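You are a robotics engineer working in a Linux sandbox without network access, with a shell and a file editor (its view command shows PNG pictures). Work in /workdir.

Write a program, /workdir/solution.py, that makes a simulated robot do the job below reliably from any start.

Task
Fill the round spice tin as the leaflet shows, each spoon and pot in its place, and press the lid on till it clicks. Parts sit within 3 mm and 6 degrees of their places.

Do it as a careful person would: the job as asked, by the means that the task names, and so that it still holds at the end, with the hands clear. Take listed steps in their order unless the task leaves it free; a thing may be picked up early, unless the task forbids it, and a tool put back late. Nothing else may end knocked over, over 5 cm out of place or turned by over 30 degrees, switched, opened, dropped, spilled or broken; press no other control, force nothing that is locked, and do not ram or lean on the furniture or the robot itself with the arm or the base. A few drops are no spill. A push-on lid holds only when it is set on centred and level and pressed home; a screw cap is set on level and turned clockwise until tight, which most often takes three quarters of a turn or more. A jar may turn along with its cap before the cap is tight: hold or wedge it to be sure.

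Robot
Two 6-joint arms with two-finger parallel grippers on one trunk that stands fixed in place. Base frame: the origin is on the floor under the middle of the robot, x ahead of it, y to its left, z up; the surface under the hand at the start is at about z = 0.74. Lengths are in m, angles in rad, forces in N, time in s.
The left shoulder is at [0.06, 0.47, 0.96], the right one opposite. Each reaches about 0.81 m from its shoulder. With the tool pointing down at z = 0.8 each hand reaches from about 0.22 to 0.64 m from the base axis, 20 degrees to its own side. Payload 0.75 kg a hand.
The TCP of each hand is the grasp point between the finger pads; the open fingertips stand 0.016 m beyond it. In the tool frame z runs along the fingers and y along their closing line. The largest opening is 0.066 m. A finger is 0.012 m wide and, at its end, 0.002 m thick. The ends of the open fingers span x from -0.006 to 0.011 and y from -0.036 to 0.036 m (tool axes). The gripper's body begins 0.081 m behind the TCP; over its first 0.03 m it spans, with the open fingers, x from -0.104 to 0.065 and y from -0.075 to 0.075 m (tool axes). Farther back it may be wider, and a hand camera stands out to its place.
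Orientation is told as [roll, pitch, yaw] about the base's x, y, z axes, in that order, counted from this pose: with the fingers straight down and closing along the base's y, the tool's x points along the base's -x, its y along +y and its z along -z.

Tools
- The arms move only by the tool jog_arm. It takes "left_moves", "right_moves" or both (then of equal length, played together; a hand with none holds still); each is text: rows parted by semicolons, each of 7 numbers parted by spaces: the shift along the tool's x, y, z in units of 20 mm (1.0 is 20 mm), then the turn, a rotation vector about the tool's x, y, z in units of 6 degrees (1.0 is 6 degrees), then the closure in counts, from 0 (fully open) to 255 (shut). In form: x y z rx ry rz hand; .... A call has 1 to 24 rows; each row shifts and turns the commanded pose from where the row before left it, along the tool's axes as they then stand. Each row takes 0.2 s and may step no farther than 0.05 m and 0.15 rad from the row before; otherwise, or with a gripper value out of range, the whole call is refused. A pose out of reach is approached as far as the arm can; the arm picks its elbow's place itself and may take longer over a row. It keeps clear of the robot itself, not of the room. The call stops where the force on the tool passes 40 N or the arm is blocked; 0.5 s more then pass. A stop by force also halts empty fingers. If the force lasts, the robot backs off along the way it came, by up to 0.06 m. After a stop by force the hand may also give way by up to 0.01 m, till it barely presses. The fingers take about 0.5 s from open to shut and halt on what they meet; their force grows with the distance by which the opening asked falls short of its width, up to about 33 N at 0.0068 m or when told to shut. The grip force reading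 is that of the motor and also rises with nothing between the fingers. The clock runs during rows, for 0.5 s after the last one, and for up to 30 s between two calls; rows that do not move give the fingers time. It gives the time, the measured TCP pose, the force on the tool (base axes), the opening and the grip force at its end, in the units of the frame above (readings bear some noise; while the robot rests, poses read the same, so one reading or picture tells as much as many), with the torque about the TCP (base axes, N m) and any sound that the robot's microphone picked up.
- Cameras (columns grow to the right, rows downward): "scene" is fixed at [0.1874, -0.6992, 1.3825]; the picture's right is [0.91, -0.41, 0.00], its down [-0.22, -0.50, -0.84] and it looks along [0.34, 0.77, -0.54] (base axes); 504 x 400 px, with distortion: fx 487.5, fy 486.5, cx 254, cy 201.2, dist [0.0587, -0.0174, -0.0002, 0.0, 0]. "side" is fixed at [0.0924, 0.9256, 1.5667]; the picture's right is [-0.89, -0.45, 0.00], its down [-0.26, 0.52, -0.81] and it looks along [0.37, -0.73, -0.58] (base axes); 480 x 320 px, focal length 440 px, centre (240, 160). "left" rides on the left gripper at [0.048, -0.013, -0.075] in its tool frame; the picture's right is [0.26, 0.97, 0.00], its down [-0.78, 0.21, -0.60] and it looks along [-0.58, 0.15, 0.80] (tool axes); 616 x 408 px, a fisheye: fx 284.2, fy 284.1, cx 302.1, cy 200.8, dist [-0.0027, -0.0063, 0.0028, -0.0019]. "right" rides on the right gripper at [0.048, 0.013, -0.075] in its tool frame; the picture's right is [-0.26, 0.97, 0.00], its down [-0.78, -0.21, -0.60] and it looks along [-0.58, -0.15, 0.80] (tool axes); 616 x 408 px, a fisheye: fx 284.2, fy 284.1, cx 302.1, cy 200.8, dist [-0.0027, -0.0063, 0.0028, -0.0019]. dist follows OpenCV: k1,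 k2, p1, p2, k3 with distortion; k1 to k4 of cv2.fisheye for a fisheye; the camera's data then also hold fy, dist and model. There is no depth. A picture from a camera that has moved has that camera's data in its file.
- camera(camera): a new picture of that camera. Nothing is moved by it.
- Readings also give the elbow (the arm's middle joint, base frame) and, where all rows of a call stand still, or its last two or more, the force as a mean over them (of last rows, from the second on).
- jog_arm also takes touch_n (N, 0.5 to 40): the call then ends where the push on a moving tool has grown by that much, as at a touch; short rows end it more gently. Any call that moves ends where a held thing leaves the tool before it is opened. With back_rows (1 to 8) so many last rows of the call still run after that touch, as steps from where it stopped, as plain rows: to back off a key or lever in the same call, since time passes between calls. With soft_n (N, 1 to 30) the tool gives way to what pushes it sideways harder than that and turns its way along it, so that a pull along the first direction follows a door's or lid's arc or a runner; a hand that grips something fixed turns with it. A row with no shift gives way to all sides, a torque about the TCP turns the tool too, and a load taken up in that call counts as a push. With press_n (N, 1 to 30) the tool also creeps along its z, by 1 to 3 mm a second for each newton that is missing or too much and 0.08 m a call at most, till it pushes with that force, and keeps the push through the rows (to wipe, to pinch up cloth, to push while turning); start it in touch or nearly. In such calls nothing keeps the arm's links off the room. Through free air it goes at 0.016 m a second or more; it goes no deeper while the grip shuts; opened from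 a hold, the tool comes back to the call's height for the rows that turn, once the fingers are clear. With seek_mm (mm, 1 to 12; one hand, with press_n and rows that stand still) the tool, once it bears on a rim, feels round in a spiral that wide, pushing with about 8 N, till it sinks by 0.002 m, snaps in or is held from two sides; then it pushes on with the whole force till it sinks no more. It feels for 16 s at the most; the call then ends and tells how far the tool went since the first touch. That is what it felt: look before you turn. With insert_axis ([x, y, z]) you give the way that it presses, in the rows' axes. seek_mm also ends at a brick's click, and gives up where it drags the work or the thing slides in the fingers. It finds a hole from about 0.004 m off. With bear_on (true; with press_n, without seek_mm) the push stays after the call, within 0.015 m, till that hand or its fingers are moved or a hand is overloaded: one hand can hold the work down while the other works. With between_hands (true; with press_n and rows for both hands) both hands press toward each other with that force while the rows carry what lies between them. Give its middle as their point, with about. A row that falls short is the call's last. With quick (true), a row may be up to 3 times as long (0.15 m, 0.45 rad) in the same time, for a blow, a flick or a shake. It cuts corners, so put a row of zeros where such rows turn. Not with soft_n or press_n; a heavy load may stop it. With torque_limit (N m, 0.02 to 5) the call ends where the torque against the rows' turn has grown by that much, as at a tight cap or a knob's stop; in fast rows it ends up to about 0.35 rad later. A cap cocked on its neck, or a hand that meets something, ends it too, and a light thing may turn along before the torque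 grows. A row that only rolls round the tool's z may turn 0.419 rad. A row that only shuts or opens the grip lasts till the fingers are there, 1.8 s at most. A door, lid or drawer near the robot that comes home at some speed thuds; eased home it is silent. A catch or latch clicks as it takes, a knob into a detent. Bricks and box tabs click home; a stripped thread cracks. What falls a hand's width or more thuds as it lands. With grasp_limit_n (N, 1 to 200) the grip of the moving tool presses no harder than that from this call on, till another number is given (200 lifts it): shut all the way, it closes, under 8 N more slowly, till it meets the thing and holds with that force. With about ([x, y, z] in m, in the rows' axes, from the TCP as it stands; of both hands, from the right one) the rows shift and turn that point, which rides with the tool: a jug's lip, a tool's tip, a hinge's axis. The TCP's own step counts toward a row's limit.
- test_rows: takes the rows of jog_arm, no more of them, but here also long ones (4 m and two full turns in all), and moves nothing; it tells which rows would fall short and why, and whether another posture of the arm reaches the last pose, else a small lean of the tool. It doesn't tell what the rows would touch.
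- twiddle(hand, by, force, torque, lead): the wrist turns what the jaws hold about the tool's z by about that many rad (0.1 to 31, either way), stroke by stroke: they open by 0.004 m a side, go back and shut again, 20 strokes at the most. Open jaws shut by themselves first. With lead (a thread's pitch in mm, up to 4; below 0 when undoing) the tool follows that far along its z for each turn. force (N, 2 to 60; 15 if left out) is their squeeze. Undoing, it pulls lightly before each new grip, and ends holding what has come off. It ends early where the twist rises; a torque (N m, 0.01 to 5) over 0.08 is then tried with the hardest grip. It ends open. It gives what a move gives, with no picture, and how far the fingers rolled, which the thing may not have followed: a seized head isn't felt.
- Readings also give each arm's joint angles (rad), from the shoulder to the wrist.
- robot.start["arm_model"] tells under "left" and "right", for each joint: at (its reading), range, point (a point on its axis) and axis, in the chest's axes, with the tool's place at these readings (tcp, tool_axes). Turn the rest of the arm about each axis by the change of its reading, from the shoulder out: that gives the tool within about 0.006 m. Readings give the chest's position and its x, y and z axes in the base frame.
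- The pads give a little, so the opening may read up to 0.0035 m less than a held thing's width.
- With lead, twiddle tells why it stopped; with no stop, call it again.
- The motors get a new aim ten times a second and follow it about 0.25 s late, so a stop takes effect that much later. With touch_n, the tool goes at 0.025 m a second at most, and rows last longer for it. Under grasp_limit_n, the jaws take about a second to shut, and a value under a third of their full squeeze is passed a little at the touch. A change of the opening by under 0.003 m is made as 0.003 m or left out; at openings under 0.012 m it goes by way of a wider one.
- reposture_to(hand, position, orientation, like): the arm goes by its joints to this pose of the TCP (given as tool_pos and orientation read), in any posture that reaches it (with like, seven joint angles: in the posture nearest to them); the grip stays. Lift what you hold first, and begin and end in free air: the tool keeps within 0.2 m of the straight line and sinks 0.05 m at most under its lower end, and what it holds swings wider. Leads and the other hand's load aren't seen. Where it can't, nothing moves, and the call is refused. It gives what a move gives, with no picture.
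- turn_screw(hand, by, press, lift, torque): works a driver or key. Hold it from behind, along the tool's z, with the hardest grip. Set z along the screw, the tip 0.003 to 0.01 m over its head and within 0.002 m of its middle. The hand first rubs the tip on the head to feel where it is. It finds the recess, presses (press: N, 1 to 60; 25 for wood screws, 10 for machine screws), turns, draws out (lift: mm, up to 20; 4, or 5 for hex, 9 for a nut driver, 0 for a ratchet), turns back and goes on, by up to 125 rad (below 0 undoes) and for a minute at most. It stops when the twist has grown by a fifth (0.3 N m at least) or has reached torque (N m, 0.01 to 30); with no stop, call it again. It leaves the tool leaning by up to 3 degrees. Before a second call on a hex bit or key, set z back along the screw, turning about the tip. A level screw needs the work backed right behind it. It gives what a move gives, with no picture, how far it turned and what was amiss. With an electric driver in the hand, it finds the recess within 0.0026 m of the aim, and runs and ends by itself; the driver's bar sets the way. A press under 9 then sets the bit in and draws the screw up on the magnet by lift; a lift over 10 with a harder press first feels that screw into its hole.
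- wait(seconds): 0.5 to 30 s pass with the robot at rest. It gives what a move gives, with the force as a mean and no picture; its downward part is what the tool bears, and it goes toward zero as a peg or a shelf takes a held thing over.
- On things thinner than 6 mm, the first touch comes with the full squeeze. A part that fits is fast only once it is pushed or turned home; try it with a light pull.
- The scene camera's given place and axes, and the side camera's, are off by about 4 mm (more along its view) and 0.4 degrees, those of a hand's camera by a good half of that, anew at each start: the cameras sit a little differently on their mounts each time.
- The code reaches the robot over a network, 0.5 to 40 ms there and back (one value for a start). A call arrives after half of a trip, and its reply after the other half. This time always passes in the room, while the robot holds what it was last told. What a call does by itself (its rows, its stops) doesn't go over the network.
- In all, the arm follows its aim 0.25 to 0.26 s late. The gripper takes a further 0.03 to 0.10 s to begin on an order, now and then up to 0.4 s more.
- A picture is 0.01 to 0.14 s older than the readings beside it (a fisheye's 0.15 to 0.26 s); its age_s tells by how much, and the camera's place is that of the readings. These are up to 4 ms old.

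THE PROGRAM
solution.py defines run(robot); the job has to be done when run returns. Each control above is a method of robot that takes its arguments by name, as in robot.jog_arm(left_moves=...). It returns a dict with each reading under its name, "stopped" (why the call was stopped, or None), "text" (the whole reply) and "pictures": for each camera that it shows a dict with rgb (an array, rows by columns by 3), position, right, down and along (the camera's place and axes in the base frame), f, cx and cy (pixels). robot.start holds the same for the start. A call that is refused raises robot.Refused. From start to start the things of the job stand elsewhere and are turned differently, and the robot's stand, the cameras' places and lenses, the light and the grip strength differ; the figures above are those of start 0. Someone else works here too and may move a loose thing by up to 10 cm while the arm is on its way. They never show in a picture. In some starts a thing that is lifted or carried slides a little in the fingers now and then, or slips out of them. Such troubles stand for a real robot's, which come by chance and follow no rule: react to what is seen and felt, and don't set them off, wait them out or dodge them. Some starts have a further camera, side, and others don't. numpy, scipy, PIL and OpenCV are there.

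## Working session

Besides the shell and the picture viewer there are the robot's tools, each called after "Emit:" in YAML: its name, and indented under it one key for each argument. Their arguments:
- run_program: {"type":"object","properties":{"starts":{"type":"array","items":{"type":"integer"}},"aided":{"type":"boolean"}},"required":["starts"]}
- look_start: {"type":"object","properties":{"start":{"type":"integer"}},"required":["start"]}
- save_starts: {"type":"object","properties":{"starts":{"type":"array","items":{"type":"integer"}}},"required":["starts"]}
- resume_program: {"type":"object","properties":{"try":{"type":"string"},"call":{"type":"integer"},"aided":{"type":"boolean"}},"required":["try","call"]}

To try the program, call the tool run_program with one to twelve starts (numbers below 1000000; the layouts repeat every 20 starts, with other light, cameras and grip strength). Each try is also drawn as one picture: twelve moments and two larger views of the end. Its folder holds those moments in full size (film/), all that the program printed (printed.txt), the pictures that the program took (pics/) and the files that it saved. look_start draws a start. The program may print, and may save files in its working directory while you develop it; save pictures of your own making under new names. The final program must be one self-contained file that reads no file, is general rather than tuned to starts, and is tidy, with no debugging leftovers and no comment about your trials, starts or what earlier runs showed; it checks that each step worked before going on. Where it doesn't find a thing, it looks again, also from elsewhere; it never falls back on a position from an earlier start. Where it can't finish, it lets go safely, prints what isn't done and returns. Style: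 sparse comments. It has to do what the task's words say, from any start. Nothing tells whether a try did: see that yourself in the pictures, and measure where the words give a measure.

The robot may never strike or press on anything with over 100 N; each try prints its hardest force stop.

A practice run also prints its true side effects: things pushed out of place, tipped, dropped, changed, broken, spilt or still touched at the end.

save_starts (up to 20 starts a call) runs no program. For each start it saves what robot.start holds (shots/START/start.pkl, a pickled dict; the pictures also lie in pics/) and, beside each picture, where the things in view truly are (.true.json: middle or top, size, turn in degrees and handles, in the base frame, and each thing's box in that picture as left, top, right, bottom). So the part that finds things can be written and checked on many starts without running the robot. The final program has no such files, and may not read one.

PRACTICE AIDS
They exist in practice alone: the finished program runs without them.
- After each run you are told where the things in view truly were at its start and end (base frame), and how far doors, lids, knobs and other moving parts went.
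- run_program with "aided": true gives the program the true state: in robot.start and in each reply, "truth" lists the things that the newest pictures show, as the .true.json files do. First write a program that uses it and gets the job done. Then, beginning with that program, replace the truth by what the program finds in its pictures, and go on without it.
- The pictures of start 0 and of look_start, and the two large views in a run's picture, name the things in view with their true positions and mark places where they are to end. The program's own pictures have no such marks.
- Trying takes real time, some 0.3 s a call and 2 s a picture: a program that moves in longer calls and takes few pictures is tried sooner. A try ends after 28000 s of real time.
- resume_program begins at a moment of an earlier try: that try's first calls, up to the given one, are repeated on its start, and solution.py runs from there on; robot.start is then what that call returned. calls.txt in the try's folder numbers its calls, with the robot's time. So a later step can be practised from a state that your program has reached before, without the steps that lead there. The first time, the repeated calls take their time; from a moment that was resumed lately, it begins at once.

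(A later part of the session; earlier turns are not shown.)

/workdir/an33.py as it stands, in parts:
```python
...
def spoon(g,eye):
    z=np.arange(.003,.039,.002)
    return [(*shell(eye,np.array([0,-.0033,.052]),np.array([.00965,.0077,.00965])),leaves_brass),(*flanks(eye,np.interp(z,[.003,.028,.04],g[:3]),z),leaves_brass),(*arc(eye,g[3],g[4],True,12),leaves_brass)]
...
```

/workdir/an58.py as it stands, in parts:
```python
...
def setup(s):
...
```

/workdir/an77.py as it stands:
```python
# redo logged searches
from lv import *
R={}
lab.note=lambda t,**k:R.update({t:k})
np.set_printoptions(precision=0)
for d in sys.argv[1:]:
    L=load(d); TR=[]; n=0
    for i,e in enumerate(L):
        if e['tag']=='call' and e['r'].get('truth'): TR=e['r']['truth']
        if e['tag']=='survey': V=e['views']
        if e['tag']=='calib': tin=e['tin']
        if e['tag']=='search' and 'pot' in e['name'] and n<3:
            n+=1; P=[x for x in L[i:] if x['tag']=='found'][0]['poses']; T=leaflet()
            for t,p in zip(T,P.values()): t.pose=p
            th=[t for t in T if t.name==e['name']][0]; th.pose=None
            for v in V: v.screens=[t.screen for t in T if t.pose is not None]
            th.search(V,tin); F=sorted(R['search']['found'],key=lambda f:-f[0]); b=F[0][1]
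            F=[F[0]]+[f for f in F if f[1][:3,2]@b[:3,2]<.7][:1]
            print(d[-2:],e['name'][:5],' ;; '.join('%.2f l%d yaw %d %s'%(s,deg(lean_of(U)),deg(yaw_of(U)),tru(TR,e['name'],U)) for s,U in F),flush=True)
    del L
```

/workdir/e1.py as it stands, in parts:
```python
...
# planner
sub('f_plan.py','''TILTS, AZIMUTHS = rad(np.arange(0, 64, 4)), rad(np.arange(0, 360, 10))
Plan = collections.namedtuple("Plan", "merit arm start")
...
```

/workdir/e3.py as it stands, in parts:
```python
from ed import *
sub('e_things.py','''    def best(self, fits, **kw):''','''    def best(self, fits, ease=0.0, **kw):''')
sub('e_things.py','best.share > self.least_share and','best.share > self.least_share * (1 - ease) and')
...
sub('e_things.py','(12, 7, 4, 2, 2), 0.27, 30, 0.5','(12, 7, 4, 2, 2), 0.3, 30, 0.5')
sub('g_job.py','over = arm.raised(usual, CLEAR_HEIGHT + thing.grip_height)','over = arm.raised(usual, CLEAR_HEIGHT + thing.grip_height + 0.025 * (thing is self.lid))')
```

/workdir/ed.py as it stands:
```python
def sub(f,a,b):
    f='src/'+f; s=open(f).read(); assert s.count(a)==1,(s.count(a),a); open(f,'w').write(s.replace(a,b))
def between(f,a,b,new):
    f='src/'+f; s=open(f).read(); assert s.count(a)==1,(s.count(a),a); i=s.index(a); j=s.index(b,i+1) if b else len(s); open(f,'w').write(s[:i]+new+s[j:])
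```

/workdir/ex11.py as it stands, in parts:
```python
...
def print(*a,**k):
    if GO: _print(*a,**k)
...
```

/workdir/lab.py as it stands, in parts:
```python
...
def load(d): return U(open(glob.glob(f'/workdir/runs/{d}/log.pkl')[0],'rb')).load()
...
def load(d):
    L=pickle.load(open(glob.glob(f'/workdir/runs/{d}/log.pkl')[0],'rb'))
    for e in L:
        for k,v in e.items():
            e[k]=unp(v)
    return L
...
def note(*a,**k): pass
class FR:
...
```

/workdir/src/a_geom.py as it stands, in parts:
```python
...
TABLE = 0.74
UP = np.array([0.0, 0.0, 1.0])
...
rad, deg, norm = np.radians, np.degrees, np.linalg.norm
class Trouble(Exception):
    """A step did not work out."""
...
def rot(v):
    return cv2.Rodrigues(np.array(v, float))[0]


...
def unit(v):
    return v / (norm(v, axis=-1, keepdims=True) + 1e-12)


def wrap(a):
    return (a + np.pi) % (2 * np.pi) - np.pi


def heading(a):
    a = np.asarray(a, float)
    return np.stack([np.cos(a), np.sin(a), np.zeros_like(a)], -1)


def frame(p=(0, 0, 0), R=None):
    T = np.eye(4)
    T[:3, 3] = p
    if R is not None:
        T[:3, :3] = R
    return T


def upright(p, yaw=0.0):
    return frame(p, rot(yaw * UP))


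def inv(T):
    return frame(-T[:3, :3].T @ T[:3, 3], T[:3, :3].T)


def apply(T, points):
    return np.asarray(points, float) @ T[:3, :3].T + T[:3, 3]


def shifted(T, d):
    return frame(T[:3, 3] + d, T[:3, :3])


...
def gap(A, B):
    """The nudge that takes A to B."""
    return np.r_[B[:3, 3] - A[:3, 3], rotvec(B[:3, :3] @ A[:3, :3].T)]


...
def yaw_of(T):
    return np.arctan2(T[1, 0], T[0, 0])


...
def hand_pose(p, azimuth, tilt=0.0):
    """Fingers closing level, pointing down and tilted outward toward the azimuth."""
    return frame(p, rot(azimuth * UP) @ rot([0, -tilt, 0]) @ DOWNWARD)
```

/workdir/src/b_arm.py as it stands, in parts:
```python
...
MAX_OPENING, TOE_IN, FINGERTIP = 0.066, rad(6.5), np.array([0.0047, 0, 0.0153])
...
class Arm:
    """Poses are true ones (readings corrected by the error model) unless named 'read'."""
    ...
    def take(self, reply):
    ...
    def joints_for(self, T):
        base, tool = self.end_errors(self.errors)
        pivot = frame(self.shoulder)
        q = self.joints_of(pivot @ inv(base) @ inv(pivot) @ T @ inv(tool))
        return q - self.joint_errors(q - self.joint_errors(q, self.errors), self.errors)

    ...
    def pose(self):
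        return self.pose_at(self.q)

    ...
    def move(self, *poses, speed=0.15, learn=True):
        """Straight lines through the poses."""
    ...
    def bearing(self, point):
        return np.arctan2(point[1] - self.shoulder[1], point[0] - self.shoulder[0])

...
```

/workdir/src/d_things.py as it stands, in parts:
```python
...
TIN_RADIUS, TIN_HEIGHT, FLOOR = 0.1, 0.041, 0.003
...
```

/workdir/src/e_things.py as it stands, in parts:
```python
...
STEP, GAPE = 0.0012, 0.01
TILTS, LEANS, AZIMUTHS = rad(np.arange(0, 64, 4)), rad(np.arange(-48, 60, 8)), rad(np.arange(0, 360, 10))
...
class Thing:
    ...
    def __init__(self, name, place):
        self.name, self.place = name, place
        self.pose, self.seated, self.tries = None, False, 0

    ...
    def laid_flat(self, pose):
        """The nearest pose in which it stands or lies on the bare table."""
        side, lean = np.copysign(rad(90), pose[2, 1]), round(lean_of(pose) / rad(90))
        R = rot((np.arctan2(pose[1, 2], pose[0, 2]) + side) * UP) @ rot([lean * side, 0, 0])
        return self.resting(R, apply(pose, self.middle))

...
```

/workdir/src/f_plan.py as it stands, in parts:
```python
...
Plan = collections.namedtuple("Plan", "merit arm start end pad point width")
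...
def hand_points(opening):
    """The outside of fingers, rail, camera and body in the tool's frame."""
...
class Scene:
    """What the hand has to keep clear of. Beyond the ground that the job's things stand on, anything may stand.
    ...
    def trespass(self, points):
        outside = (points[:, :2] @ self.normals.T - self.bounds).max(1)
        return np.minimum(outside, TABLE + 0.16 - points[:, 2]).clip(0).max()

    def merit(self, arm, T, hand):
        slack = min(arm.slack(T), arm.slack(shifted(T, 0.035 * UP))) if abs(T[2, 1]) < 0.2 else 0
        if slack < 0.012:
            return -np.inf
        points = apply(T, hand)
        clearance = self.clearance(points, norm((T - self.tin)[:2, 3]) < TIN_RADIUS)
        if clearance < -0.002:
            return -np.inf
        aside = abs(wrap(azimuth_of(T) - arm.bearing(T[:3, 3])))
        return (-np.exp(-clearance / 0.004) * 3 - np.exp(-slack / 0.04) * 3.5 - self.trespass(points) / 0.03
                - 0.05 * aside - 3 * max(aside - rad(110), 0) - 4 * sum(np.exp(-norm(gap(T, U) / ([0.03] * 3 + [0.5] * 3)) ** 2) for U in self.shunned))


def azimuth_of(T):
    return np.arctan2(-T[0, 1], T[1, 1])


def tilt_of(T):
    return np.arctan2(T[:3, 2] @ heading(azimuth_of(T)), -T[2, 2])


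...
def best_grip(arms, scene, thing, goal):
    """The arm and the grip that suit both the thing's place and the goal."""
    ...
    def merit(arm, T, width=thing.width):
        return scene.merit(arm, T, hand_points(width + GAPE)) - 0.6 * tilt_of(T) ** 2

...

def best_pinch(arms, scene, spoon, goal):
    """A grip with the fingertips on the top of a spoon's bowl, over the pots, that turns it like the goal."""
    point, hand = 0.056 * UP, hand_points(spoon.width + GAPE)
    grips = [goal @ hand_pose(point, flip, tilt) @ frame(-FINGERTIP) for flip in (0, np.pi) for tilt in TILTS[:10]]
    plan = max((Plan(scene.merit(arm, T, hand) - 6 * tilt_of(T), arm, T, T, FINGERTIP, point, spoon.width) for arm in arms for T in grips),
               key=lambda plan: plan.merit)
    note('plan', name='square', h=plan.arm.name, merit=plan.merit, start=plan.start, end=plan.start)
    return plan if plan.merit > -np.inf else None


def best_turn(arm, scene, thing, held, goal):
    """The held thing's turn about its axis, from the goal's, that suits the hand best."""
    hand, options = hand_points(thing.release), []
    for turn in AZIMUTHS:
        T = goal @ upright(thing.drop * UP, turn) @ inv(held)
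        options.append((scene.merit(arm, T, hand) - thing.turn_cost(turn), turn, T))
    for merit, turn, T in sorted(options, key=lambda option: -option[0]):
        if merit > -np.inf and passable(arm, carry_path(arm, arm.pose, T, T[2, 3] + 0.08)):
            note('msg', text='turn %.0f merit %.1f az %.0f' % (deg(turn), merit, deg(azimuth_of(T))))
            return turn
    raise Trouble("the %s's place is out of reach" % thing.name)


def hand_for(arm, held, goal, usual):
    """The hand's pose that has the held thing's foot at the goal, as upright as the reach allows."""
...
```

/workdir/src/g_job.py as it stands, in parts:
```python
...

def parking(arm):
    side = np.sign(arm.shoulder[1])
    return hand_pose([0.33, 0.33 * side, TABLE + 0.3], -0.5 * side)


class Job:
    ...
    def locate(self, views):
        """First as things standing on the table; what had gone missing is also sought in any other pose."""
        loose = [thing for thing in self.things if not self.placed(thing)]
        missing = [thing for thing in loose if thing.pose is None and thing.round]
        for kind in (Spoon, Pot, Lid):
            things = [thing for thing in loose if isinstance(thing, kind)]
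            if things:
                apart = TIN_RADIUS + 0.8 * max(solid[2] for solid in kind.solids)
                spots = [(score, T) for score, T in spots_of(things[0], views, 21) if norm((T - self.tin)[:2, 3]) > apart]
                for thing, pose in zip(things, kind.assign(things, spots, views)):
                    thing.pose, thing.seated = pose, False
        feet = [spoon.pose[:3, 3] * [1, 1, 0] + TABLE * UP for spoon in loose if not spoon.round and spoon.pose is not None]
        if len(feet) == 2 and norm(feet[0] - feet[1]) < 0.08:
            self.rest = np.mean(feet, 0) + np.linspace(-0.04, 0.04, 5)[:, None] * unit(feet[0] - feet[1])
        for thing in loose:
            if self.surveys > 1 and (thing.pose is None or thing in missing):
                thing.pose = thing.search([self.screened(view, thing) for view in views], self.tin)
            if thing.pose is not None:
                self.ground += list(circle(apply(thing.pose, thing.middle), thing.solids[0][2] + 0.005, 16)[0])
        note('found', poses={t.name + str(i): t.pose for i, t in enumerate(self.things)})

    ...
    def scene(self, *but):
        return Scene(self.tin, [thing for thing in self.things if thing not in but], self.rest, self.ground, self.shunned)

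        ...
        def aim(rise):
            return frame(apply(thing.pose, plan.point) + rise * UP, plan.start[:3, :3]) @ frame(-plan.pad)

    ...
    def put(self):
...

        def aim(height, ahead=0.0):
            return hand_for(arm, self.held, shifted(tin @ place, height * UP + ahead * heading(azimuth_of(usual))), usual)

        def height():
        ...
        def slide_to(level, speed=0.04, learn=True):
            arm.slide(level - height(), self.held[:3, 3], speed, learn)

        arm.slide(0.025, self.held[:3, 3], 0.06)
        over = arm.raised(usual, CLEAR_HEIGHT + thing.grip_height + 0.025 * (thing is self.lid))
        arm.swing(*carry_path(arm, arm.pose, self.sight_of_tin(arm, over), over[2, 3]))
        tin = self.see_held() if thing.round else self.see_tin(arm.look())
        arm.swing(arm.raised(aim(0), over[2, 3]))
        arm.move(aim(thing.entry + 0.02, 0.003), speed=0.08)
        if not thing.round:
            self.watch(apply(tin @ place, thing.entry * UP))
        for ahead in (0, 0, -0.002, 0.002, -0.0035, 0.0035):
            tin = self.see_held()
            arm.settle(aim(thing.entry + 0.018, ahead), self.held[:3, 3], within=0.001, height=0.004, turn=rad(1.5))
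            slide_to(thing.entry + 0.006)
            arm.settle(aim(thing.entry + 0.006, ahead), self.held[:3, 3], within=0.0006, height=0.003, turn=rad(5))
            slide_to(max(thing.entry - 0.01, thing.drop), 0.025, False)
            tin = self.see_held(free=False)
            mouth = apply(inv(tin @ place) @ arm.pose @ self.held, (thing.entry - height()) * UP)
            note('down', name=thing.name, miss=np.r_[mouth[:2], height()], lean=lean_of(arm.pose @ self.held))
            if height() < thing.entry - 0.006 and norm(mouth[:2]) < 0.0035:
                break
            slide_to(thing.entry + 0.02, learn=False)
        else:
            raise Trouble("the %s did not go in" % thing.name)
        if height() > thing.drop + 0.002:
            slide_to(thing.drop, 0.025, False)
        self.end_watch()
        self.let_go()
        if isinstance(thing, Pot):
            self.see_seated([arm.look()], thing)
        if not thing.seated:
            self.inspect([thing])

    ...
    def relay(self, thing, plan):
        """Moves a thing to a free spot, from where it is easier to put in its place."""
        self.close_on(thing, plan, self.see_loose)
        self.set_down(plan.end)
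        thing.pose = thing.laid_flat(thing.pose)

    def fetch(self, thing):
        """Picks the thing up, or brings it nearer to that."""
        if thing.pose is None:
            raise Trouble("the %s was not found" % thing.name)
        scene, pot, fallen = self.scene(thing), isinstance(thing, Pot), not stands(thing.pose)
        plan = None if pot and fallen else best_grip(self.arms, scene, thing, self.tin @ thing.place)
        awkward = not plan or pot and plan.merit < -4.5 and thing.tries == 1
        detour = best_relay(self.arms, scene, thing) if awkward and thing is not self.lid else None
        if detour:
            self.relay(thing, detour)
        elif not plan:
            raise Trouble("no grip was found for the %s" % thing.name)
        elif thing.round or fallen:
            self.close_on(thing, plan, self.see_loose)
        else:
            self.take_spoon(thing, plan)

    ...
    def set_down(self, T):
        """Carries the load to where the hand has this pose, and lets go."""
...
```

Emit:
resume_program:
  try: "029_start57"
  call: 701
  aided: true

```text
start 57: the program ran to its end; ended at 1452 s after 150 calls; force stops 0; side effects: sx coriander is still touched; sx salt is still touched; picture: runs/031_start57/film.png
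truly, at the start (base frame, m): spice tin middle [0.38, -0.112, 0.762], turned -98.0 degrees; salt pot middle [0.412, 0.151, 0.767], turned 93.0 degrees; chilli pot middle [0.489, 0.045, 0.767], turned 92.0 degrees; turmeric pot middle [0.32, 0.128, 0.767], turned 115.0 degrees; cardamom pot middle [0.316, 0.05, 0.767], turned 88.0 degrees; cumin pot middle [0.557, 0.13, 0.767], turned 105.0 degrees; pepper pot middle [0.393, 0.051, 0.767], turned 90.0 degrees; coriander pot middle [0.485, 0.125, 0.767], turned 90.0 degrees; spice spoon middle [0.667, 0.107, 0.779], turned -99.0 degrees; spice spoon middle [0.657, 0.038, 0.779], turned -99.0 degrees; spice tin lid middle [0.632, -0.113, 0.772], turned 88.0 degrees; mister pump middle [0.409, 0.215, 0.817], turned -90.0 degrees; mister cap middle [0.33, 0.225, 0.765], turned 90.0 degrees; mister collar middle [0.41, 0.28, 0.76], turned 90.0 degrees; spray button middle [0.33, 0.288, 0.756], turned -90.0 degrees; mister bottle middle [0.39, 0.362, 0.81], turned -90.0 degrees
truly, at the end (base frame, m): spice tin middle [0.383, -0.109, 0.762], turned -97.0 degrees; salt pot middle [0.381, -0.11, 0.773], turned -50.0 degrees; chilli pot middle [0.376, -0.173, 0.771], turned 1.0 degrees; turmeric pot middle [0.434, -0.147, 0.771], turned -41.0 degrees; cardamom pot middle [0.442, -0.083, 0.771], turned -27.0 degrees; cumin pot middle [0.557, 0.13, 0.767], turned 105.0 degrees; pepper pot middle [0.393, 0.051, 0.767], turned 90.0 degrees; coriander pot middle [0.327, -0.143, 0.791], turned -93.0 degrees; spice spoon middle [0.337, -0.174, 0.775], turned -72.0 degrees; spice spoon middle [0.306, -0.099, 0.775], turned -98.0 degrees; spice tin lid middle [0.632, -0.113, 0.772], turned 88.0 degrees; cone lid middle [0.317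, -0.33, 0.75], turned 90.0 degrees; kulfi cone middle [0.426, -0.319, 0.764], turned -90.0 degrees; cone rest middle [0.425, -0.355, 0.746], turned -90.0 degrees; kulfi cone middle [0.426, -0.391, 0.764], turned -90.0 degrees; cone lid middle [0.317, -0.404, 0.75], turned 90.0 degrees
bend 0.19587952280279192
[-0.7 -3.5] no 13.0; [-0.3  2.4] no 10.0; [0.3 0.3] no 12.0; [-3.2 -2.7] no 15.0; [-0.5 -6.3] no 19.0; [-3.3 -5.1] no 23.0; [ 0.3 -4.4] no 26.0; [-4.3 -5.7] no 24.0; [-2.1 -3.3] no 23.0; [-4.  -3.2] no 21.0;
```

```bash
cd /workdir && ls runs/030_start57/film runs/030_start57/pics | head -30; python3 - <<'E'
import cv2,glob
fs=sorted(glob.glob('/workdir/runs/031_start57/film/*')); print(fs)
E
```

```text
runs/030_start57/film:
00_0s.png
01_41s.png
02_96s.png
03_143s.png
04_208s.png
05_296s.png
06_459s.png
07_665s.png
08_831s.png
09_974s.png
10_1204s.png
11_1278s.png

runs/030_start57/pics:
769_scene.json
769_scene.png
['/workdir/runs/031_start57/film/00_1235s.png', '/workdir/runs/031_start57/film/01_1235s.png', '/workdir/runs/031_start57/film/02_1301s.png', '/workdir/runs/031_start57/film/03_1301s.png', '/workdir/runs/031_start57/film/04_1301s.png', '/workdir/runs/031_start57/film/05_1371s.png', '/workdir/runs/031_start57/film/06_1371s.png', '/workdir/runs/031_start57/film/07_1443s.png', '/workdir/runs/031_start57/film/08_1443s.png', '/workdir/runs/031_start57/film/09_1443s.png', '/workdir/runs/031_start57/film/10_1452s.png', '/workdir/runs/031_start57/film/11_1452s.png']
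```

View /workdir/runs/031_start57/film.png

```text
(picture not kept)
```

```bash
cd /workdir && cat > an79.py <<'E'
from lab import *
np.set_printoptions(precision=1)
L=load('031_start57'); c=[e for e in L if e['tag']=='calib'][0]
arm=Arm(FR(L[0]['r']),'left'); arm.errors=c['errors'][0]
tin=[e for e in L if e['tag']=='tin'][-1]['T']; tin=upright([*tin[:2,3],TABLE],yaw_of(tin))
f=[e for e in L if e['tag']=='fit'][-1]; held=inv(f['v'].tool)@f['T']
H=hand_points(.0484)
for e in L:
    if e['tag']=='call' and e['n']>700 and e['name']=='jog_arm':
        arm.take(e['r']); T=arm.pose; F=e['r']['left_force']
        if F[2]>5:
            p=apply(inv(tin),apply(T,H)); d=np.maximum(norm(p[:,:2],axis=1)-.0253,p[:,2]-.057); k=d.argmin()
            print(e['n'],'h %.1f'%(1e3*((T@held)[2,3]-TABLE-FLOOR)),'tilt %.0f roll %.0f'%(deg(tilt_of(T)),deg(T[2,1])),'Fz',F[2],'salt clr %.1f'%(1e3*d[k]),1e3*H[k])
E
python3 an79.py
```

```text
710 h 12.9 tilt 51 roll -2 Fz 5.2 salt clr 7.1 [ 14.2  40.2 -12.7]
741 h 11.5 tilt 53 roll -7 Fz 5.7 salt clr 0.7 [ 14.2  40.2 -12.7]
742 h 11.6 tilt 53 roll -7 Fz 6.0 salt clr 0.5 [ 14.2  40.2 -12.7]
743 h 11.7 tilt 53 roll -8 Fz 5.7 salt clr 0.6 [ 14.2  40.2 -12.7]
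744 h 11.7 tilt 53 roll -8 Fz 5.5 salt clr 0.5 [ 14.2  40.2 -12.7]
745 h 11.8 tilt 53 roll -8 Fz 5.5 salt clr 0.5 [ 14.2  40.2 -12.7]
752 h 14.7 tilt 54 roll -10 Fz 5.2 salt clr 1.2 [ 14.2  40.2 -12.7]
753 h 15.0 tilt 55 roll -10 Fz 7.5 salt clr 1.3 [ 14.2  40.2 -12.7]
754 h 14.9 tilt 55 roll -10 Fz 8.2 salt clr 0.8 [ 14.2  40.2 -12.7]
755 h 15.2 tilt 55 roll -11 Fz 6.3 salt clr 0.9 [ 14.2  40.2 -12.7]
756 h 15.6 tilt 55 roll -11 Fz 6.1 salt clr 1.0 [ 14.2  40.2 -12.7]
757 h 15.3 tilt 56 roll -11 Fz 6.8 salt clr 0.6 [ 14.2  40.2 -12.7]
762 h 17.4 tilt 56 roll -12 Fz 7.4 salt clr 1.5 [ 14.2  40.2 -12.7]
763 h 17.7 tilt 56 roll -12 Fz 6.1 salt clr 1.4 [ 14.2  40.2 -12.7]
764 h 18.1 tilt 56 roll -13 Fz 6.9 salt clr 1.4 [ 14.2  40.2 -12.7]
765 h 18.2 tilt 57 roll -13 Fz 6.2 salt clr 1.0 [ 14.2  40.2 -12.7]
766 h 18.5 tilt 57 roll -13 Fz 6.9 salt clr 1.0 [ 14.2  40.2 -12.7]
768 h 19.0 tilt 58 roll -14 Fz 8.8 salt clr 0.8 [ 14.2  40.2 -12.7]
769 h 19.2 tilt 58 roll -14 Fz 8.1 salt clr 0.8 [ 14.2  40.2 -12.7]
770 h 20.1 tilt 58 roll -15 Fz 9.5 salt clr 1.0 [ 14.2  40.2 -12.7]
771 h 19.8 tilt 57 roll -15 Fz 7.8 salt clr 1.2 [ 14.2  40.2 -12.7]
772 h 19.5 tilt 57 roll -14 Fz 10.2 salt clr 1.1 [ 14.2  40.2 -12.7]
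773 h 19.0 tilt 57 roll -14 Fz 11.4 salt clr 0.8 [ 14.2  40.2 -12.7]
774 h 18.8 tilt 57 roll -14 Fz 9.7 salt clr 1.0 [ 14.2  40.2 -12.7]
775 h 18.3 tilt 56 roll -14 Fz 9.0 salt clr 1.0 [ 14.2  40.2 -12.7]
776 h 18.8 tilt 56 roll -14 Fz 8.3 salt clr 1.0 [ 14.2  40.2 -12.7]
777 h 19.5 tilt 57 roll -15 Fz 7.6 salt clr 0.9 [ 14.2  40.2 -12.7]
778 h 20.2 tilt 57 roll -15 Fz 6.5 salt clr 1.0 [12.9 36.2 -4.7]
779 h 20.6 tilt 58 roll -16 Fz 5.9 salt clr 0.8 [ 14.2  40.2 -12.7]
780 h 21.6 tilt 59 roll -16 Fz 7.8 salt clr 0.9 [ 14.2  40.2 -12.7]
781 h 22.2 tilt 59 roll -17 Fz 8.2 salt clr 0.7 [ 14.2  40.2 -12.7]
782 h 22.6 tilt 60 roll -17 Fz 7.2 salt clr 0.6 [ 14.2  40.2 -12.7]
783 h 23.2 tilt 61 roll -18 Fz 9.0 salt clr 0.2 [ 14.2  40.2 -12.7]
784 h 23.2 tilt 59 roll -18 Fz 14.1 salt clr 0.6 [ 14.2  40.2 -12.7]
785 h 20.9 tilt 58 roll -16 Fz 14.5 salt clr 0.6 [ 14.2  40.2 -12.7]
786 h 21.1 tilt 57 roll -17 Fz 14.1 salt clr 0.7 [ 14.2  40.2 -12.7]
787 h 24.2 tilt 62 roll -17 Fz 7.5 salt clr 0.9 [ 14.2  40.2 -12.7]
788 h 22.9 tilt 60 roll -17 Fz 11.5 salt clr 0.1 [12.9 36.2 -4.7]
789 h 21.9 tilt 59 roll -17 Fz 12.7 salt clr -1.4 [12.9 36.2 -4.7]
790 h 21.3 tilt 59 roll -16 Fz 14.1 salt clr -1.5 [12.9 36.2 -4.7]
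791 h 21.2 tilt 59 roll -16 Fz 14.1 salt clr -1.4 [12.9 36.2 -4.7]
792 h 21.1 tilt 58 roll -16 Fz 13.7 salt clr -1.5 [12.9 36.2 -4.7]
793 h 21.3 tilt 58 roll -16 Fz 13.1 salt clr -1.2 [12.9 36.2 -4.7]
794 h 21.3 tilt 58 roll -16 Fz 11.9 salt clr -1.1 [12.9 36.2 -4.7]
795 h 21.3 tilt 58 roll -16 Fz 12.7 salt clr -1.1 [12.9 36.2 -4.7]
796 h 22.0 tilt 59 roll -17 Fz 7.3 salt clr -1.0 [12.9 36.2 -4.7]
797 h 22.5 tilt 59 roll -17 Fz 8.9 salt clr -1.0 [12.9 36.2 -4.7]
798 h 23.5 tilt 60 roll -18 Fz 9.3 salt clr -1.1 [12.9 36.2 -4.7]
799 h 24.0 tilt 61 roll -19 Fz 9.5 salt clr -1.3 [12.9 36.2 -4.7]
800 h 24.8 tilt 62 roll -19 Fz 8.0 salt clr -1.2 [12.9 36.2 -4.7]
801 h 25.6 tilt 62 roll -20 Fz 8.8 salt clr -1.0 [12.9 36.2 -4.7]
802 h 26.3 tilt 63 roll -20 Fz 7.2 salt clr -0.9 [12.9 36.2 -4.7]
803 h 26.7 tilt 63 roll -20 Fz 10.3 salt clr -0.2 [12.9 36.2 -4.7]
804 h 23.9 tilt 62 roll -18 Fz 8.3 salt clr -1.1 [12.9 36.2 -4.7]
805 h 25.5 tilt 61 roll -20 Fz 11.0 salt clr -1.0 [12.9 36.2 -4.7]
806 h 25.3 tilt 61 roll -20 Fz 9.2 salt clr -1.0 [12.9 36.2 -4.7]
807 h 25.5 tilt 60 roll -20 Fz 10.3 salt clr -0.9 [12.9 36.2 -4.7]
808 h 25.1 tilt 60 roll -20 Fz 12.7 salt clr -1.1 [12.9 36.2 -4.7]
809 h 23.6 tilt 58 roll -19 Fz 13.7 salt clr -1.3 [12.9 36.2 -4.7]
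810 h 23.4 tilt 58 roll -19 Fz 13.2 salt clr -1.4 [12.9 36.2 -4.7]
811 h 22.7 tilt 57 roll -19 Fz 16.8 salt clr -1.2 [12.9 36.2 -4.7]
812 h 22.0 tilt 55 roll -18 Fz 16.9 salt clr -1.2 [12.9 36.2 -4.7]
813 h 22.1 tilt 55 roll -18 Fz 14.5 salt clr -1.1 [12.9 36.2 -4.7]
814 h 22.8 tilt 56 roll -19 Fz 10.4 salt clr -0.4 [12.9 36.2 -4.7]
815 h 22.7 tilt 56 roll -19 Fz 10.0 salt clr 0.6 [ 14.2  40.2 -12.7]
816 h 23.0 tilt 57 roll -19 Fz 10.0 salt clr 0.5 [ 14.2  40.2 -12.7]
817 h 23.3 tilt 57 roll -20 Fz 11.5 salt clr 0.4 [ 14.2  40.2 -12.7]
818 h 23.4 tilt 57 roll -20 Fz 9.8 salt clr 0.1 [ 14.2  40.2 -12.7]
819 h 23.5 tilt 57 roll -20 Fz 11.3 salt clr 0.2 [ 14.2  40.2 -12.7]
820 h 23.7 tilt 57 roll -20 Fz 9.7 salt clr 0.1 [ 14.2  40.2 -12.7]
821 h 23.8 tilt 58 roll -20 Fz 10.5 salt clr 0.1 [ 14.2  40.2 -12.7]
822 h 20.9 tilt 56 roll -18 Fz 15.9 salt clr 0.5 [ 14.2  40.2 -12.7]
823 h 22.0 tilt 55 roll -19 Fz 17.6 salt clr 0.5 [ 14.2  40.2 -12.7]
824 h 24.0 tilt 59 roll -19 Fz 10.7 salt clr 0.4 [ 14.2  40.2 -12.7]
825 h 22.0 tilt 57 roll -18 Fz 14.0 salt clr -1.2 [12.9 36.2 -4.7]
826 h 22.3 tilt 55 roll -19 Fz 15.9 salt clr -0.8 [12.9 36.2 -4.7]
827 h 21.7 tilt 55 roll -18 Fz 16.6 salt clr -1.1 [12.9 36.2 -4.7]
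828 h 21.5 tilt 54 roll -18 Fz 15.9 salt clr -1.3 [12.9 36.2 -4.7]
829 h 21.4 tilt 54 roll -18 Fz 15.6 salt clr -1.4 [12.9 36.2 -4.7]
830 h 21.5 tilt 55 roll -18 Fz 9.9 salt clr -1.1 [12.9 36.2 -4.7]
831 h 21.7 tilt 55 roll -19 Fz 11.6 salt clr -1.0 [12.9 36.2 -4.7]
832 h 21.8 tilt 55 roll -19 Fz 10.4 salt clr -0.9 [12.9 36.2 -4.7]
833 h 21.8 tilt 55 roll -19 Fz 10.9 salt clr -0.8 [12.9 36.2 -4.7]
834 h 22.1 tilt 55 roll -19 Fz 9.5 salt clr -0.4 [12.9 36.2 -4.7]
835 h 22.9 tilt 55 roll -19 Fz 9.8 salt clr 0.6 [12.9 36.2 -4.7]
836 h 22.9 tilt 56 roll -20 Fz 9.2 salt clr 0.3 [ 14.2  40.2 -12.7]
837 h 22.9 tilt 56 roll -20 Fz 11.3 salt clr 0.3 [ 14.2  40.2 -12.7]
838 h 21.4 tilt 55 roll -18 Fz 14.0 salt clr 0.1 [12.9 36.2 -4.7]
839 h 21.8 tilt 53 roll -19 Fz 13.1 salt clr 0.6 [12.9 36.2 -4.7]
840 h 20.4 tilt 52 roll -18 Fz 15.5 salt clr 0.6 [ 14.2  40.2 -12.7]
841 h 20.0 tilt 52 roll -18 Fz 16.5 salt clr 0.7 [ 14.2  40.2 -12.7]
842 h 19.9 tilt 52 roll -18 Fz 16.1 salt clr 0.6 [ 14.2  40.2 -12.7]
843 h 19.9 tilt 51 roll -17 Fz 16.9 salt clr 0.5 [12.9 36.2 -4.7]
844 h 20.2 tilt 52 roll -18 Fz 10.5 salt clr 0.8 [12.9 36.2 -4.7]
845 h 20.5 tilt 51 roll -18 Fz 9.2 salt clr 0.9 [12.9 36.2 -4.7]
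846 h 20.8 tilt 52 roll -18 Fz 11.6 salt clr 1.0 [ 14.2  40.2 -12.7]
847 h 20.9 tilt 52 roll -18 Fz 9.5 salt clr 1.0 [ 14.2  40.2 -12.7]
848 h 21.1 tilt 52 roll -19 Fz 10.8 salt clr 0.9 [ 14.2  40.2 -12.7]
849 h 21.2 tilt 52 roll -19 Fz 10.7 salt clr 0.8 [ 14.2  40.2 -12.7]
850 h 21.3 tilt 53 roll -19 Fz 10.9 salt clr 0.7 [ 14.2  40.2 -12.7]
851 h 21.3 tilt 53 roll -19 Fz 9.6 salt clr 0.7 [ 14.2  40.2 -12.7]
```

```bash
cd /workdir && cat an58.py && python3 - <<'E'
from ed import *
sub('f_plan.py','''        points = apply(T, hand)
        clearance = self.clearance(points, norm((T - self.tin)[:2, 3]) < TIN_RADIUS)
        if clearance < -0.002:
            return -np.inf
        aside = abs(wrap(azimuth_of(T) - arm.bearing(T[:3, 3])))
        return (-np.exp(-clearance / 0.004) * 3 - np.exp(-slack / 0.04) * 3.5 - self.trespass(points) / 0.03
                - 0.05 * aside - 3 * max(aside - rad(110), 0) - 4 * sum(np.exp(-norm(gap(T, U) / ([0.03] * 3 + [0.5] * 3)) ** 2) for U in self.shunned))
''','''        points, inside = apply(T, hand), norm((T - self.tin)[:2, 3]) < TIN_RADIUS
        clearance = self.clearance(points, inside)
        if clearance < -0.002:
            return -np.inf
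        aside = abs(wrap(azimuth_of(T) - arm.bearing(T[:3, 3])))
        stretch = inside * max(arm.bend + 0.75 - arm.joints_for(T)[2], 0)
        failures = sum(np.exp(-norm(gap(T, U) / np.repeat([0.03, 0.5], 3)) ** 2) for U in self.shunned)
        return -(3 * np.exp(-clearance / 0.004) + 3.5 * np.exp(-slack / 0.04) + STRETCH * stretch + 4 * failures
                 + self.trespass(points) / 0.03 + 0.05 * aside + 3 * max(aside - rad(110), 0))
''')
E
cat > an80.py <<'E'
from an58 import *
import lab
for s in range(int(sys.argv[1]),20,2):
    out=[]
    for st in (0,8):
        lab.STRETCH=st; arms,tin,things,ground=setup(s); o=''
        feet=[t.pose[:3,3]-.008*UP for t in things[:2] if t.pose is not None]
        rest=np.mean(feet,0)+np.linspace(-.04,.04,5)[:,None]*unit(feet[0]-feet[1]) if len(feet)==2 else []
        for th in things[:9]:
            if th.pose is not None and (th.name[:3] in('spo','sal','cor','chi','pep')):
                p=best_grip(arms,Scene(tin,[t for t in things if t is not th],rest,ground),th,tin@th.place)
                o+=' %s:%s%.1f t%d e%d'%(th.name[:2],p.arm.name[0],p.merit,deg(tilt_of(p.end)),deg(p.arm.joints_for(p.end)[2])) if p else ' NONE'
            th.pose=tin@th.place
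        print(s,o,flush=True)
E
(python3 an80.py 0 > v/o0.txt & python3 an80.py 1 > v/o1.txt; wait); cat v/o0.txt v/o1.txt
```

```text
from lab import *
from truth import truth
import time
def setup(s):
    st=pickle.load(open(f'shots/{s}/start.pkl','rb')); arms=[Arm(FR(st),h) for h in('left','right')]
    tr={}
    for t in truth(s): tr.setdefault(t['name'],[]).append(t)
    t=tr['spice tin'][0]; tin=upright([*t['centre'][:2],TABLE],rad(t['yaw'])); things=leaflet(); ground=list(circle(tin[:3,3],.1,16)[0])
    sp=sorted(tr.get('spice spoon',[]),key=lambda t:-t['centre'][1])
    for th in things:
        t=(sp.pop(0) if sp else None) if th.name=='spoon' else tr.get('spice tin lid' if th.name=='lid' else th.name,[None])[0]
        if t: th.pose=upright([*t['centre'][:2],TABLE+.008*(th.name=='spoon')],rad(t['yaw'])); ground+=list(circle(th.pose[:3,3],th.solids[0][2]+.005,16)[0])
    return arms,tin,things,ground
if __name__=='__main__':
  last={}
  def note(tag,**k): last.update(k)
  import lab; lab.note=note
  for s in range(0,20,2):
    arms,tin,things,ground=setup(s); out=''
    for th in things[:-1]:
        if th.round and th.pose is not None:
            sc=Scene(tin,[t for t in things if t is not th],ground); p=best_grip(arms,sc,th,tin@th.place)
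            out+=' | %s %s'%(th.name[:2],'none' if not p else '%s%d %.1f c%.0f'%(p.arm.name[0],deg(tilt_of(p.start)),p.merit,1e3*sc.clearance(apply(last['end'],hand_points(th.release)))))
        th.pose=tin@th.place
    print(s,out)
0  sp:l-7.8 t56 e48 sp:l-5.0 t52 e70 sa:r-0.9 t36 e73 ch:r-4.2 t32 e90 co:l-5.5 t44 e56 pe:l-2.6 t32 e68
0  sp:l-8.6 t56 e48 sp:l-5.0 t52 e70 sa:r-0.9 t36 e73 ch:r-4.2 t32 e90 co:l-5.5 t44 e56 pe:l-2.6 t32 e68
2  sp:l-7.2 t56 e46 sp:l-5.0 t44 e66 sa:l-1.3 t36 e52 ch:r-3.6 t28 e99 co:l-5.3 t40 e56 pe:l-2.7 t20 e53
2  sp:l-7.9 t56 e52 sp:l-5.0 t44 e66 sa:l-1.3 t40 e57 ch:r-3.6 t28 e99 co:l-5.3 t40 e56 pe:r-2.7 t16 e98
4  sp:l-7.4 t52 e48 sp:l-4.9 t52 e67 sa:l-0.9 t36 e52 ch:r-4.0 t32 e88 co:l-4.9 t36 e53 pe:l-2.2 t36 e75
4  sp:l-7.7 t60 e55 sp:l-4.9 t52 e67 sa:l-0.9 t40 e58 ch:r-4.0 t32 e88 co:l-5.0 t40 e61 pe:l-2.2 t36 e75
6  sp:l-8.0 t56 e48 sp:l-8.0 t48 e59 sa:l-1.3 t32 e50 ch:r-4.1 t32 e88 co:l-5.1 t36 e56 pe:l-2.4 t20 e56
6  sp:l-8.4 t56 e56 sp:l-8.0 t48 e59 sa:l-1.4 t36 e56 ch:r-4.1 t32 e88 co:l-5.1 t36 e56 pe:l-2.4 t20 e56
8  sp:l-6.6 t56 e51 sp:l-5.7 t52 e75 sa:r-1.5 t40 e73 ch:r-5.2 t40 e91 co:l-5.4 t40 e53 pe:l-2.7 t20 e58
8  sp:l-6.9 t60 e54 sp:l-5.7 t52 e75 sa:r-1.5 t40 e73 ch:r-5.2 t40 e91 co:l-5.4 t40 e53 pe:l-2.7 t20 e58
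10  sp:l-6.9 t56 e47 sp:l-6.8 t48 e71 sa:l-0.9 t40 e58 ch:r-3.9 t36 e56 co:l-5.9 t40 e51 pe:r-3.1 t20 e99
10  sp:l-7.6 t60 e51 sp:l-6.8 t48 e71 sa:l-0.9 t40 e58 ch:r-3.9 t36 e56 co:l-6.3 t40 e51 pe:r-3.1 t20 e99
12  sp:l-7.0 t56 e48 sp:l-6.2 t52 e74 sa:l-1.5 t40 e59 ch:r-3.3 t28 e103 co:l-5.7 t44 e56 pe:r-2.9 t16 e101
12  sp:l-7.6 t60 e51 sp:l-6.2 t52 e74 sa:l-1.5 t40 e59 ch:r-3.3 t28 e103 co:l-5.7 t44 e56 pe:r-2.9 t16 e101
14  sp:l-7.9 t56 e49 sp:l-5.3 t44 e63 sa:l-1.2 t40 e54 ch:r-4.4 t31 e99 co:l-5.4 t40 e54 pe:r-2.8 t16 e103
14  sp:l-8.6 t56 e49 sp:l-5.3 t44 e63 sa:l-1.2 t40 e54 ch:r-4.4 t31 e99 co:l-5.4 t40 e54 pe:r-2.8 t16 e103
16  sp:l-7.4 t52 e47 NONE sa:l-1.1 t40 e54 ch:r-4.1 t32 e88 co:l-5.6 t36 e49 pe:l-2.7 t24 e58
16  sp:l-7.8 t60 e54 NONE sa:l-1.1 t40 e54 ch:r-4.1 t32 e88 co:l-5.6 t40 e55 pe:l-2.7 t24 e58
18  sp:l-8.9 t60 e56 sp:l-7.3 t52 e58 sa:r-1.3 t39 e64 ch:r-4.3 t32 e88 co:l-4.9 t36 e55 pe:l-2.4 t20 e56
18  sp:l-8.9 t60 e56 sp:l-7.3 t52 e58 sa:r-1.3 t39 e64 ch:r-4.3 t32 e88 co:l-4.9 t36 e55 pe:l-2.4 t20 e56
1  sp:l-6.0 t60 e47 sp:l-10.1 t56 e51 sa:l-1.2 t40 e61 ch:r-4.1 t39 e59 co:l-5.5 t40 e55 pe:l-3.0 t20 e56
1  sp:l-7.0 t60 e47 sp:l-10.2 t56 e63 sa:l-1.2 t40 e61 ch:r-4.1 t39 e59 co:l-5.5 t40 e55 pe:l-3.0 t20 e56
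3  sp:l-7.8 t60 e47 sp:l-6.1 t52 e72 sa:l-0.9 t40 e56 ch:r-4.6 t39 e47 co:l-5.9 t48 e56 pe:r-3.2 t36 e91
3  sp:l-8.7 t60 e47 sp:l-6.1 t52 e72 sa:l-0.9 t40 e56 ch:r-5.0 t40 e53 co:l-5.9 t48 e56 pe:r-3.2 t36 e91
5  sp:l-7.5 t56 e46 sp:l-8.5 t56 e53 sa:l-0.9 t40 e58 ch:r-4.2 t31 e95 co:l-5.4 t40 e59 pe:l-2.8 t19 e54
5  sp:l-8.0 t56 e53 sp:l-8.5 t56 e53 sa:l-0.9 t40 e58 ch:r-4.2 t31 e95 co:l-5.4 t40 e59 pe:l-2.8 t19 e54
7  sp:l-6.5 t56 e52 sp:l-5.0 t52 e75 sa:l-0.9 t40 e62 ch:r-4.5 t31 e88 co:l-4.9 t36 e56 pe:l-2.4 t20 e59
7  sp:l-6.8 t56 e52 sp:l-5.0 t52 e75 sa:l-0.9 t40 e62 ch:r-4.5 t31 e88 co:l-4.9 t36 e56 pe:l-2.4 t20 e59
9  sp:l-7.2 t56 e47 NONE sa:l-1.6 t39 e59 ch:r-3.8 t28 e93 co:l-5.5 t39 e56 pe:l-3.0 t19 e54
9  sp:l-7.7 t60 e51 NONE sa:l-1.6 t39 e59 ch:r-3.8 t28 e93 co:l-5.5 t39 e56 pe:l-3.0 t19 e54
11  sp:l-6.7 t60 e45 sp:l-5.0 t44 e70 sa:l-1.1 t36 e58 ch:r-4.4 t28 e96 co:l-4.9 t32 e49 pe:l-2.5 t19 e61
11  sp:l-6.7 t56 e54 sp:l-5.0 t44 e70 sa:l-1.1 t36 e58 ch:r-4.4 t28 e96 co:l-4.9 t36 e59 pe:l-2.5 t19 e61
13  sp:l-5.6 t56 e45 sp:l-5.7 t48 e75 sa:r-1.2 t36 e80 ch:r-3.8 t28 e96 co:l-5.4 t35 e56 pe:l-2.8 t20 e60
13  sp:l-6.3 t60 e49 sp:l-5.7 t48 e75 sa:r-1.2 t36 e80 ch:r-3.8 t28 e96 co:l-5.4 t35 e56 pe:l-2.8 t20 e60
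15  sp:l-5.8 t60 e48 sp:l-7.1 t56 e61 sa:l-0.8 t36 e59 ch:r-4.0 t28 e95 co:l-5.3 t40 e56 pe:l-2.6 t20 e60
15  sp:l-6.6 t60 e48 sp:l-7.1 t56 e61 sa:l-0.8 t36 e59 ch:r-4.0 t28 e95 co:l-5.3 t40 e56 pe:l-2.6 t20 e60
17  sp:l-6.2 t60 e46 sp:l-8.3 t52 e56 sa:l-1.1 t36 e59 ch:r-3.8 t28 e98 co:l-4.6 t32 e50 pe:l-2.6 t20 e62
17  sp:l-6.6 t56 e55 sp:l-8.3 t52 e56 sa:l-1.1 t36 e59 ch:r-3.8 t28 e98 co:l-4.8 t36 e60 pe:l-2.6 t20 e62
19  sp:l-9.1 t56 e44 sp:l-5.5 t48 e63 sa:r-2.1 t40 e60 ch:r-3.5 t28 e94 co:l-5.6 t40 e50 pe:r-2.9 t20 e94
19  sp:l-10.0 t60 e48 sp:l-5.5 t48 e63 sa:r-2.1 t40 e60 ch:r-3.5 t28 e94 co:l-6.1 t40 e50 pe:r-2.9 t20 e94
```

```bash
cd /workdir && python3 - <<'E'
from ed import *
sub('f_plan.py','STRETCH * stretch','8 * stretch')
between('f_plan.py','def best_pinch','def best_turn','''def best_pinch(arms, scene, spoon, goal):
    """A grip with the fingertips on a spoon's bowl, as low as the pots allow, that turns it like the goal."""
    hand, plans = hand_points(spoon.width + GAPE), []
    for arm, height, flip, tilt in itertools.product(arms, (0.05, 0.053, 0.056), (0, np.pi), TILTS[:10]):
        T = goal @ hand_pose(height * UP, flip, tilt) @ frame(-FINGERTIP)
        plans.append(Plan(scene.merit(arm, T, hand) - 6 * tilt - 250 * height, arm, T, T, FINGERTIP, height * UP, spoon.width))
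    plan = max(plans, key=lambda plan: plan.merit)
    note('plan', name='square %.0f' % (1e3 * plan.point[2]), h=plan.arm.name, merit=plan.merit, start=plan.start, end=plan.start)
    return plan if plan.merit > -np.inf else None


''')
sub('e_things.py','self.pose, self.seated, self.tries = None, False, 0','self.pose, self.seated, self.relayed, self.tries = None, False, False, 0')
sub('g_job.py','thing.pose, thing.seated = pose, False','thing.pose, thing.seated, thing.relayed = pose, False, False')
sub('g_job.py','''        thing.pose = thing.laid_flat(thing.pose)
''','''        thing.pose, thing.relayed = thing.laid_flat(thing.pose), True
''')
sub('g_job.py','plan.merit < -4.5 and thing.tries == 1','plan.merit < -4.5 and not thing.relayed')
sub('g_job.py','''        def aim(height, ahead=0.0):
            return hand_for(arm, self.held, shifted(tin @ place, height * UP + ahead * heading(azimuth_of(usual))), usual)
''','''        def aim(height, offset=(0, 0)):
            return hand_for(arm, self.held, shifted(tin @ place, rot(azimuth_of(usual) * UP) @ [*offset, height]), usual)
''')
sub('g_job.py','arm.move(aim(thing.entry + 0.02, 0.003), speed=0.08)','arm.move(aim(thing.entry + 0.02, (0.003, 0)), speed=0.08)')
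sub('g_job.py','for ahead in (0, 0, -0.002, 0.002, -0.0035, 0.0035):','for offset in ENTRY_OFFSETS:')
sub('g_job.py','aim(thing.entry + 0.018, ahead)','aim(thing.entry + 0.018, offset)')
sub('g_job.py','aim(thing.entry + 0.006, ahead)','aim(thing.entry + 0.006, offset)')
sub('g_job.py','''        else:
            raise Trouble("the %s did not go in" % thing.name)
''','''        else:
            self.shunned.append(usual)
            if thing.round:
                self.set_down(self.source)
            raise Trouble("the %s did not go in" % thing.name)
''')
sub('g_job.py','''

def parking(arm):''','''# Where a thing is offered to its place, one try after the other: ahead of the fingers and to their left.
ENTRY_OFFSETS = np.array([(0, 0), (0, 0), (-2, 0), (2, 0), (-0.5, 1.8), (-0.5, -1.8), (-3.5, 0), (3.5, 0)]) * 1e-3


def parking(arm):''')
E
cat > an81.py <<'E'
from an58 import *
import lab
for s in range(0,20,3):
    arms,tin,things,ground=setup(s); o=''
    for n in (2,9):
        for t in things[:n]: t.pose=tin@t.place
        for sp in things[:2]:
            for turn in (0,45,90,135):
                p=best_pinch(arms,Scene(tin,[t for t in things if t is not sp],[],ground),sp,tin@sp.place@upright(np.zeros(3),rad(turn)))
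                o+=' %s%d/%d'%(p.arm.name[0],1e3*p.point[2],deg(tilt_of(p.start))) if p else ' NONE'
        o+=' |'
    print(s,o)
E
python3 an81.py; python3 an77.py 027_start54 027_start52
```

```text
0  r50/0 r50/0 r50/0 r50/0 r50/0 r50/0 r50/0 r50/0 | r56/0 r56/0 r56/0 r56/0 r50/0 r56/0 r56/0 r56/0 |
3  r50/0 r50/0 r50/0 r50/0 r50/0 r50/0 r50/0 r50/0 | r56/0 r56/0 r56/0 r56/0 r50/0 r56/0 r56/0 r56/0 |
6  r50/0 r50/0 r50/0 r50/0 r50/0 r50/0 r50/0 r50/0 | r56/0 r56/0 r56/0 r56/0 r50/0 r56/0 r56/0 r56/0 |
9  r50/0 r50/0 r50/0 r50/0 r50/0 r50/0 r50/0 r50/0 | r56/0 r56/0 r56/0 r56/0 r50/0 r56/0 r56/0 r56/0 |
12  r50/0 r50/0 r50/0 r50/0 r50/0 r50/0 r50/0 r50/0 | r56/0 r56/0 r56/0 r56/0 r50/0 r56/0 r56/0 r56/0 |
15  r50/0 r50/0 r50/0 r50/0 r50/0 r50/0 r50/0 r50/0 | r56/0 r56/0 r56/0 r56/0 r50/0 r56/0 r56/0 r56/0 |
18  r50/0 r50/0 r50/0 r50/0 r50/0 r50/0 r50/0 r50/0 | r56/0 r56/0 r56/0 r56/0 r50/0 r56/0 r56/0 r56/0 |
54 salt  0.63 l93 yaw 120 | err [ 6.  7. -2.] yaw 120 tilt 90 ;; 0.63 l91 yaw -61 | err [ 0.  4. -1.] yaw 120 tilt 90
54 salt  0.68 l92 yaw -60 | err [ 1.  4. -1.] yaw 120 tilt 90 ;; 0.62 l96 yaw 120 | err [ 5.  6. -1.] yaw 120 tilt 90
54 salt  0.69 l91 yaw -60 | err [ 0.  4. -0.] yaw 120 tilt 90 ;; 0.60 l100 yaw 120 | err [3. 6. 0.] yaw 120 tilt 90
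52 carda 0.76 l1 yaw 51 | err [ 2.  2. -0.] yaw 82 tilt 0 ;; 0.66 l179 yaw 51 | err [2. 1. 1.] yaw 82 tilt 0
52 carda 0.74 l0 yaw 51 | err [ 3.  1. -0.] yaw 82 tilt 0 ;; 0.65 l177 yaw 51 | err [ 2.  1. -5.] yaw 82 tilt 0
52 chill 0.65 l1 yaw -81 | err [ 4.  1. -0.] yaw -55 tilt 0 ;; 0.59 l177 yaw -51 | err [2. 1. 2.] yaw -55 tilt 0
```

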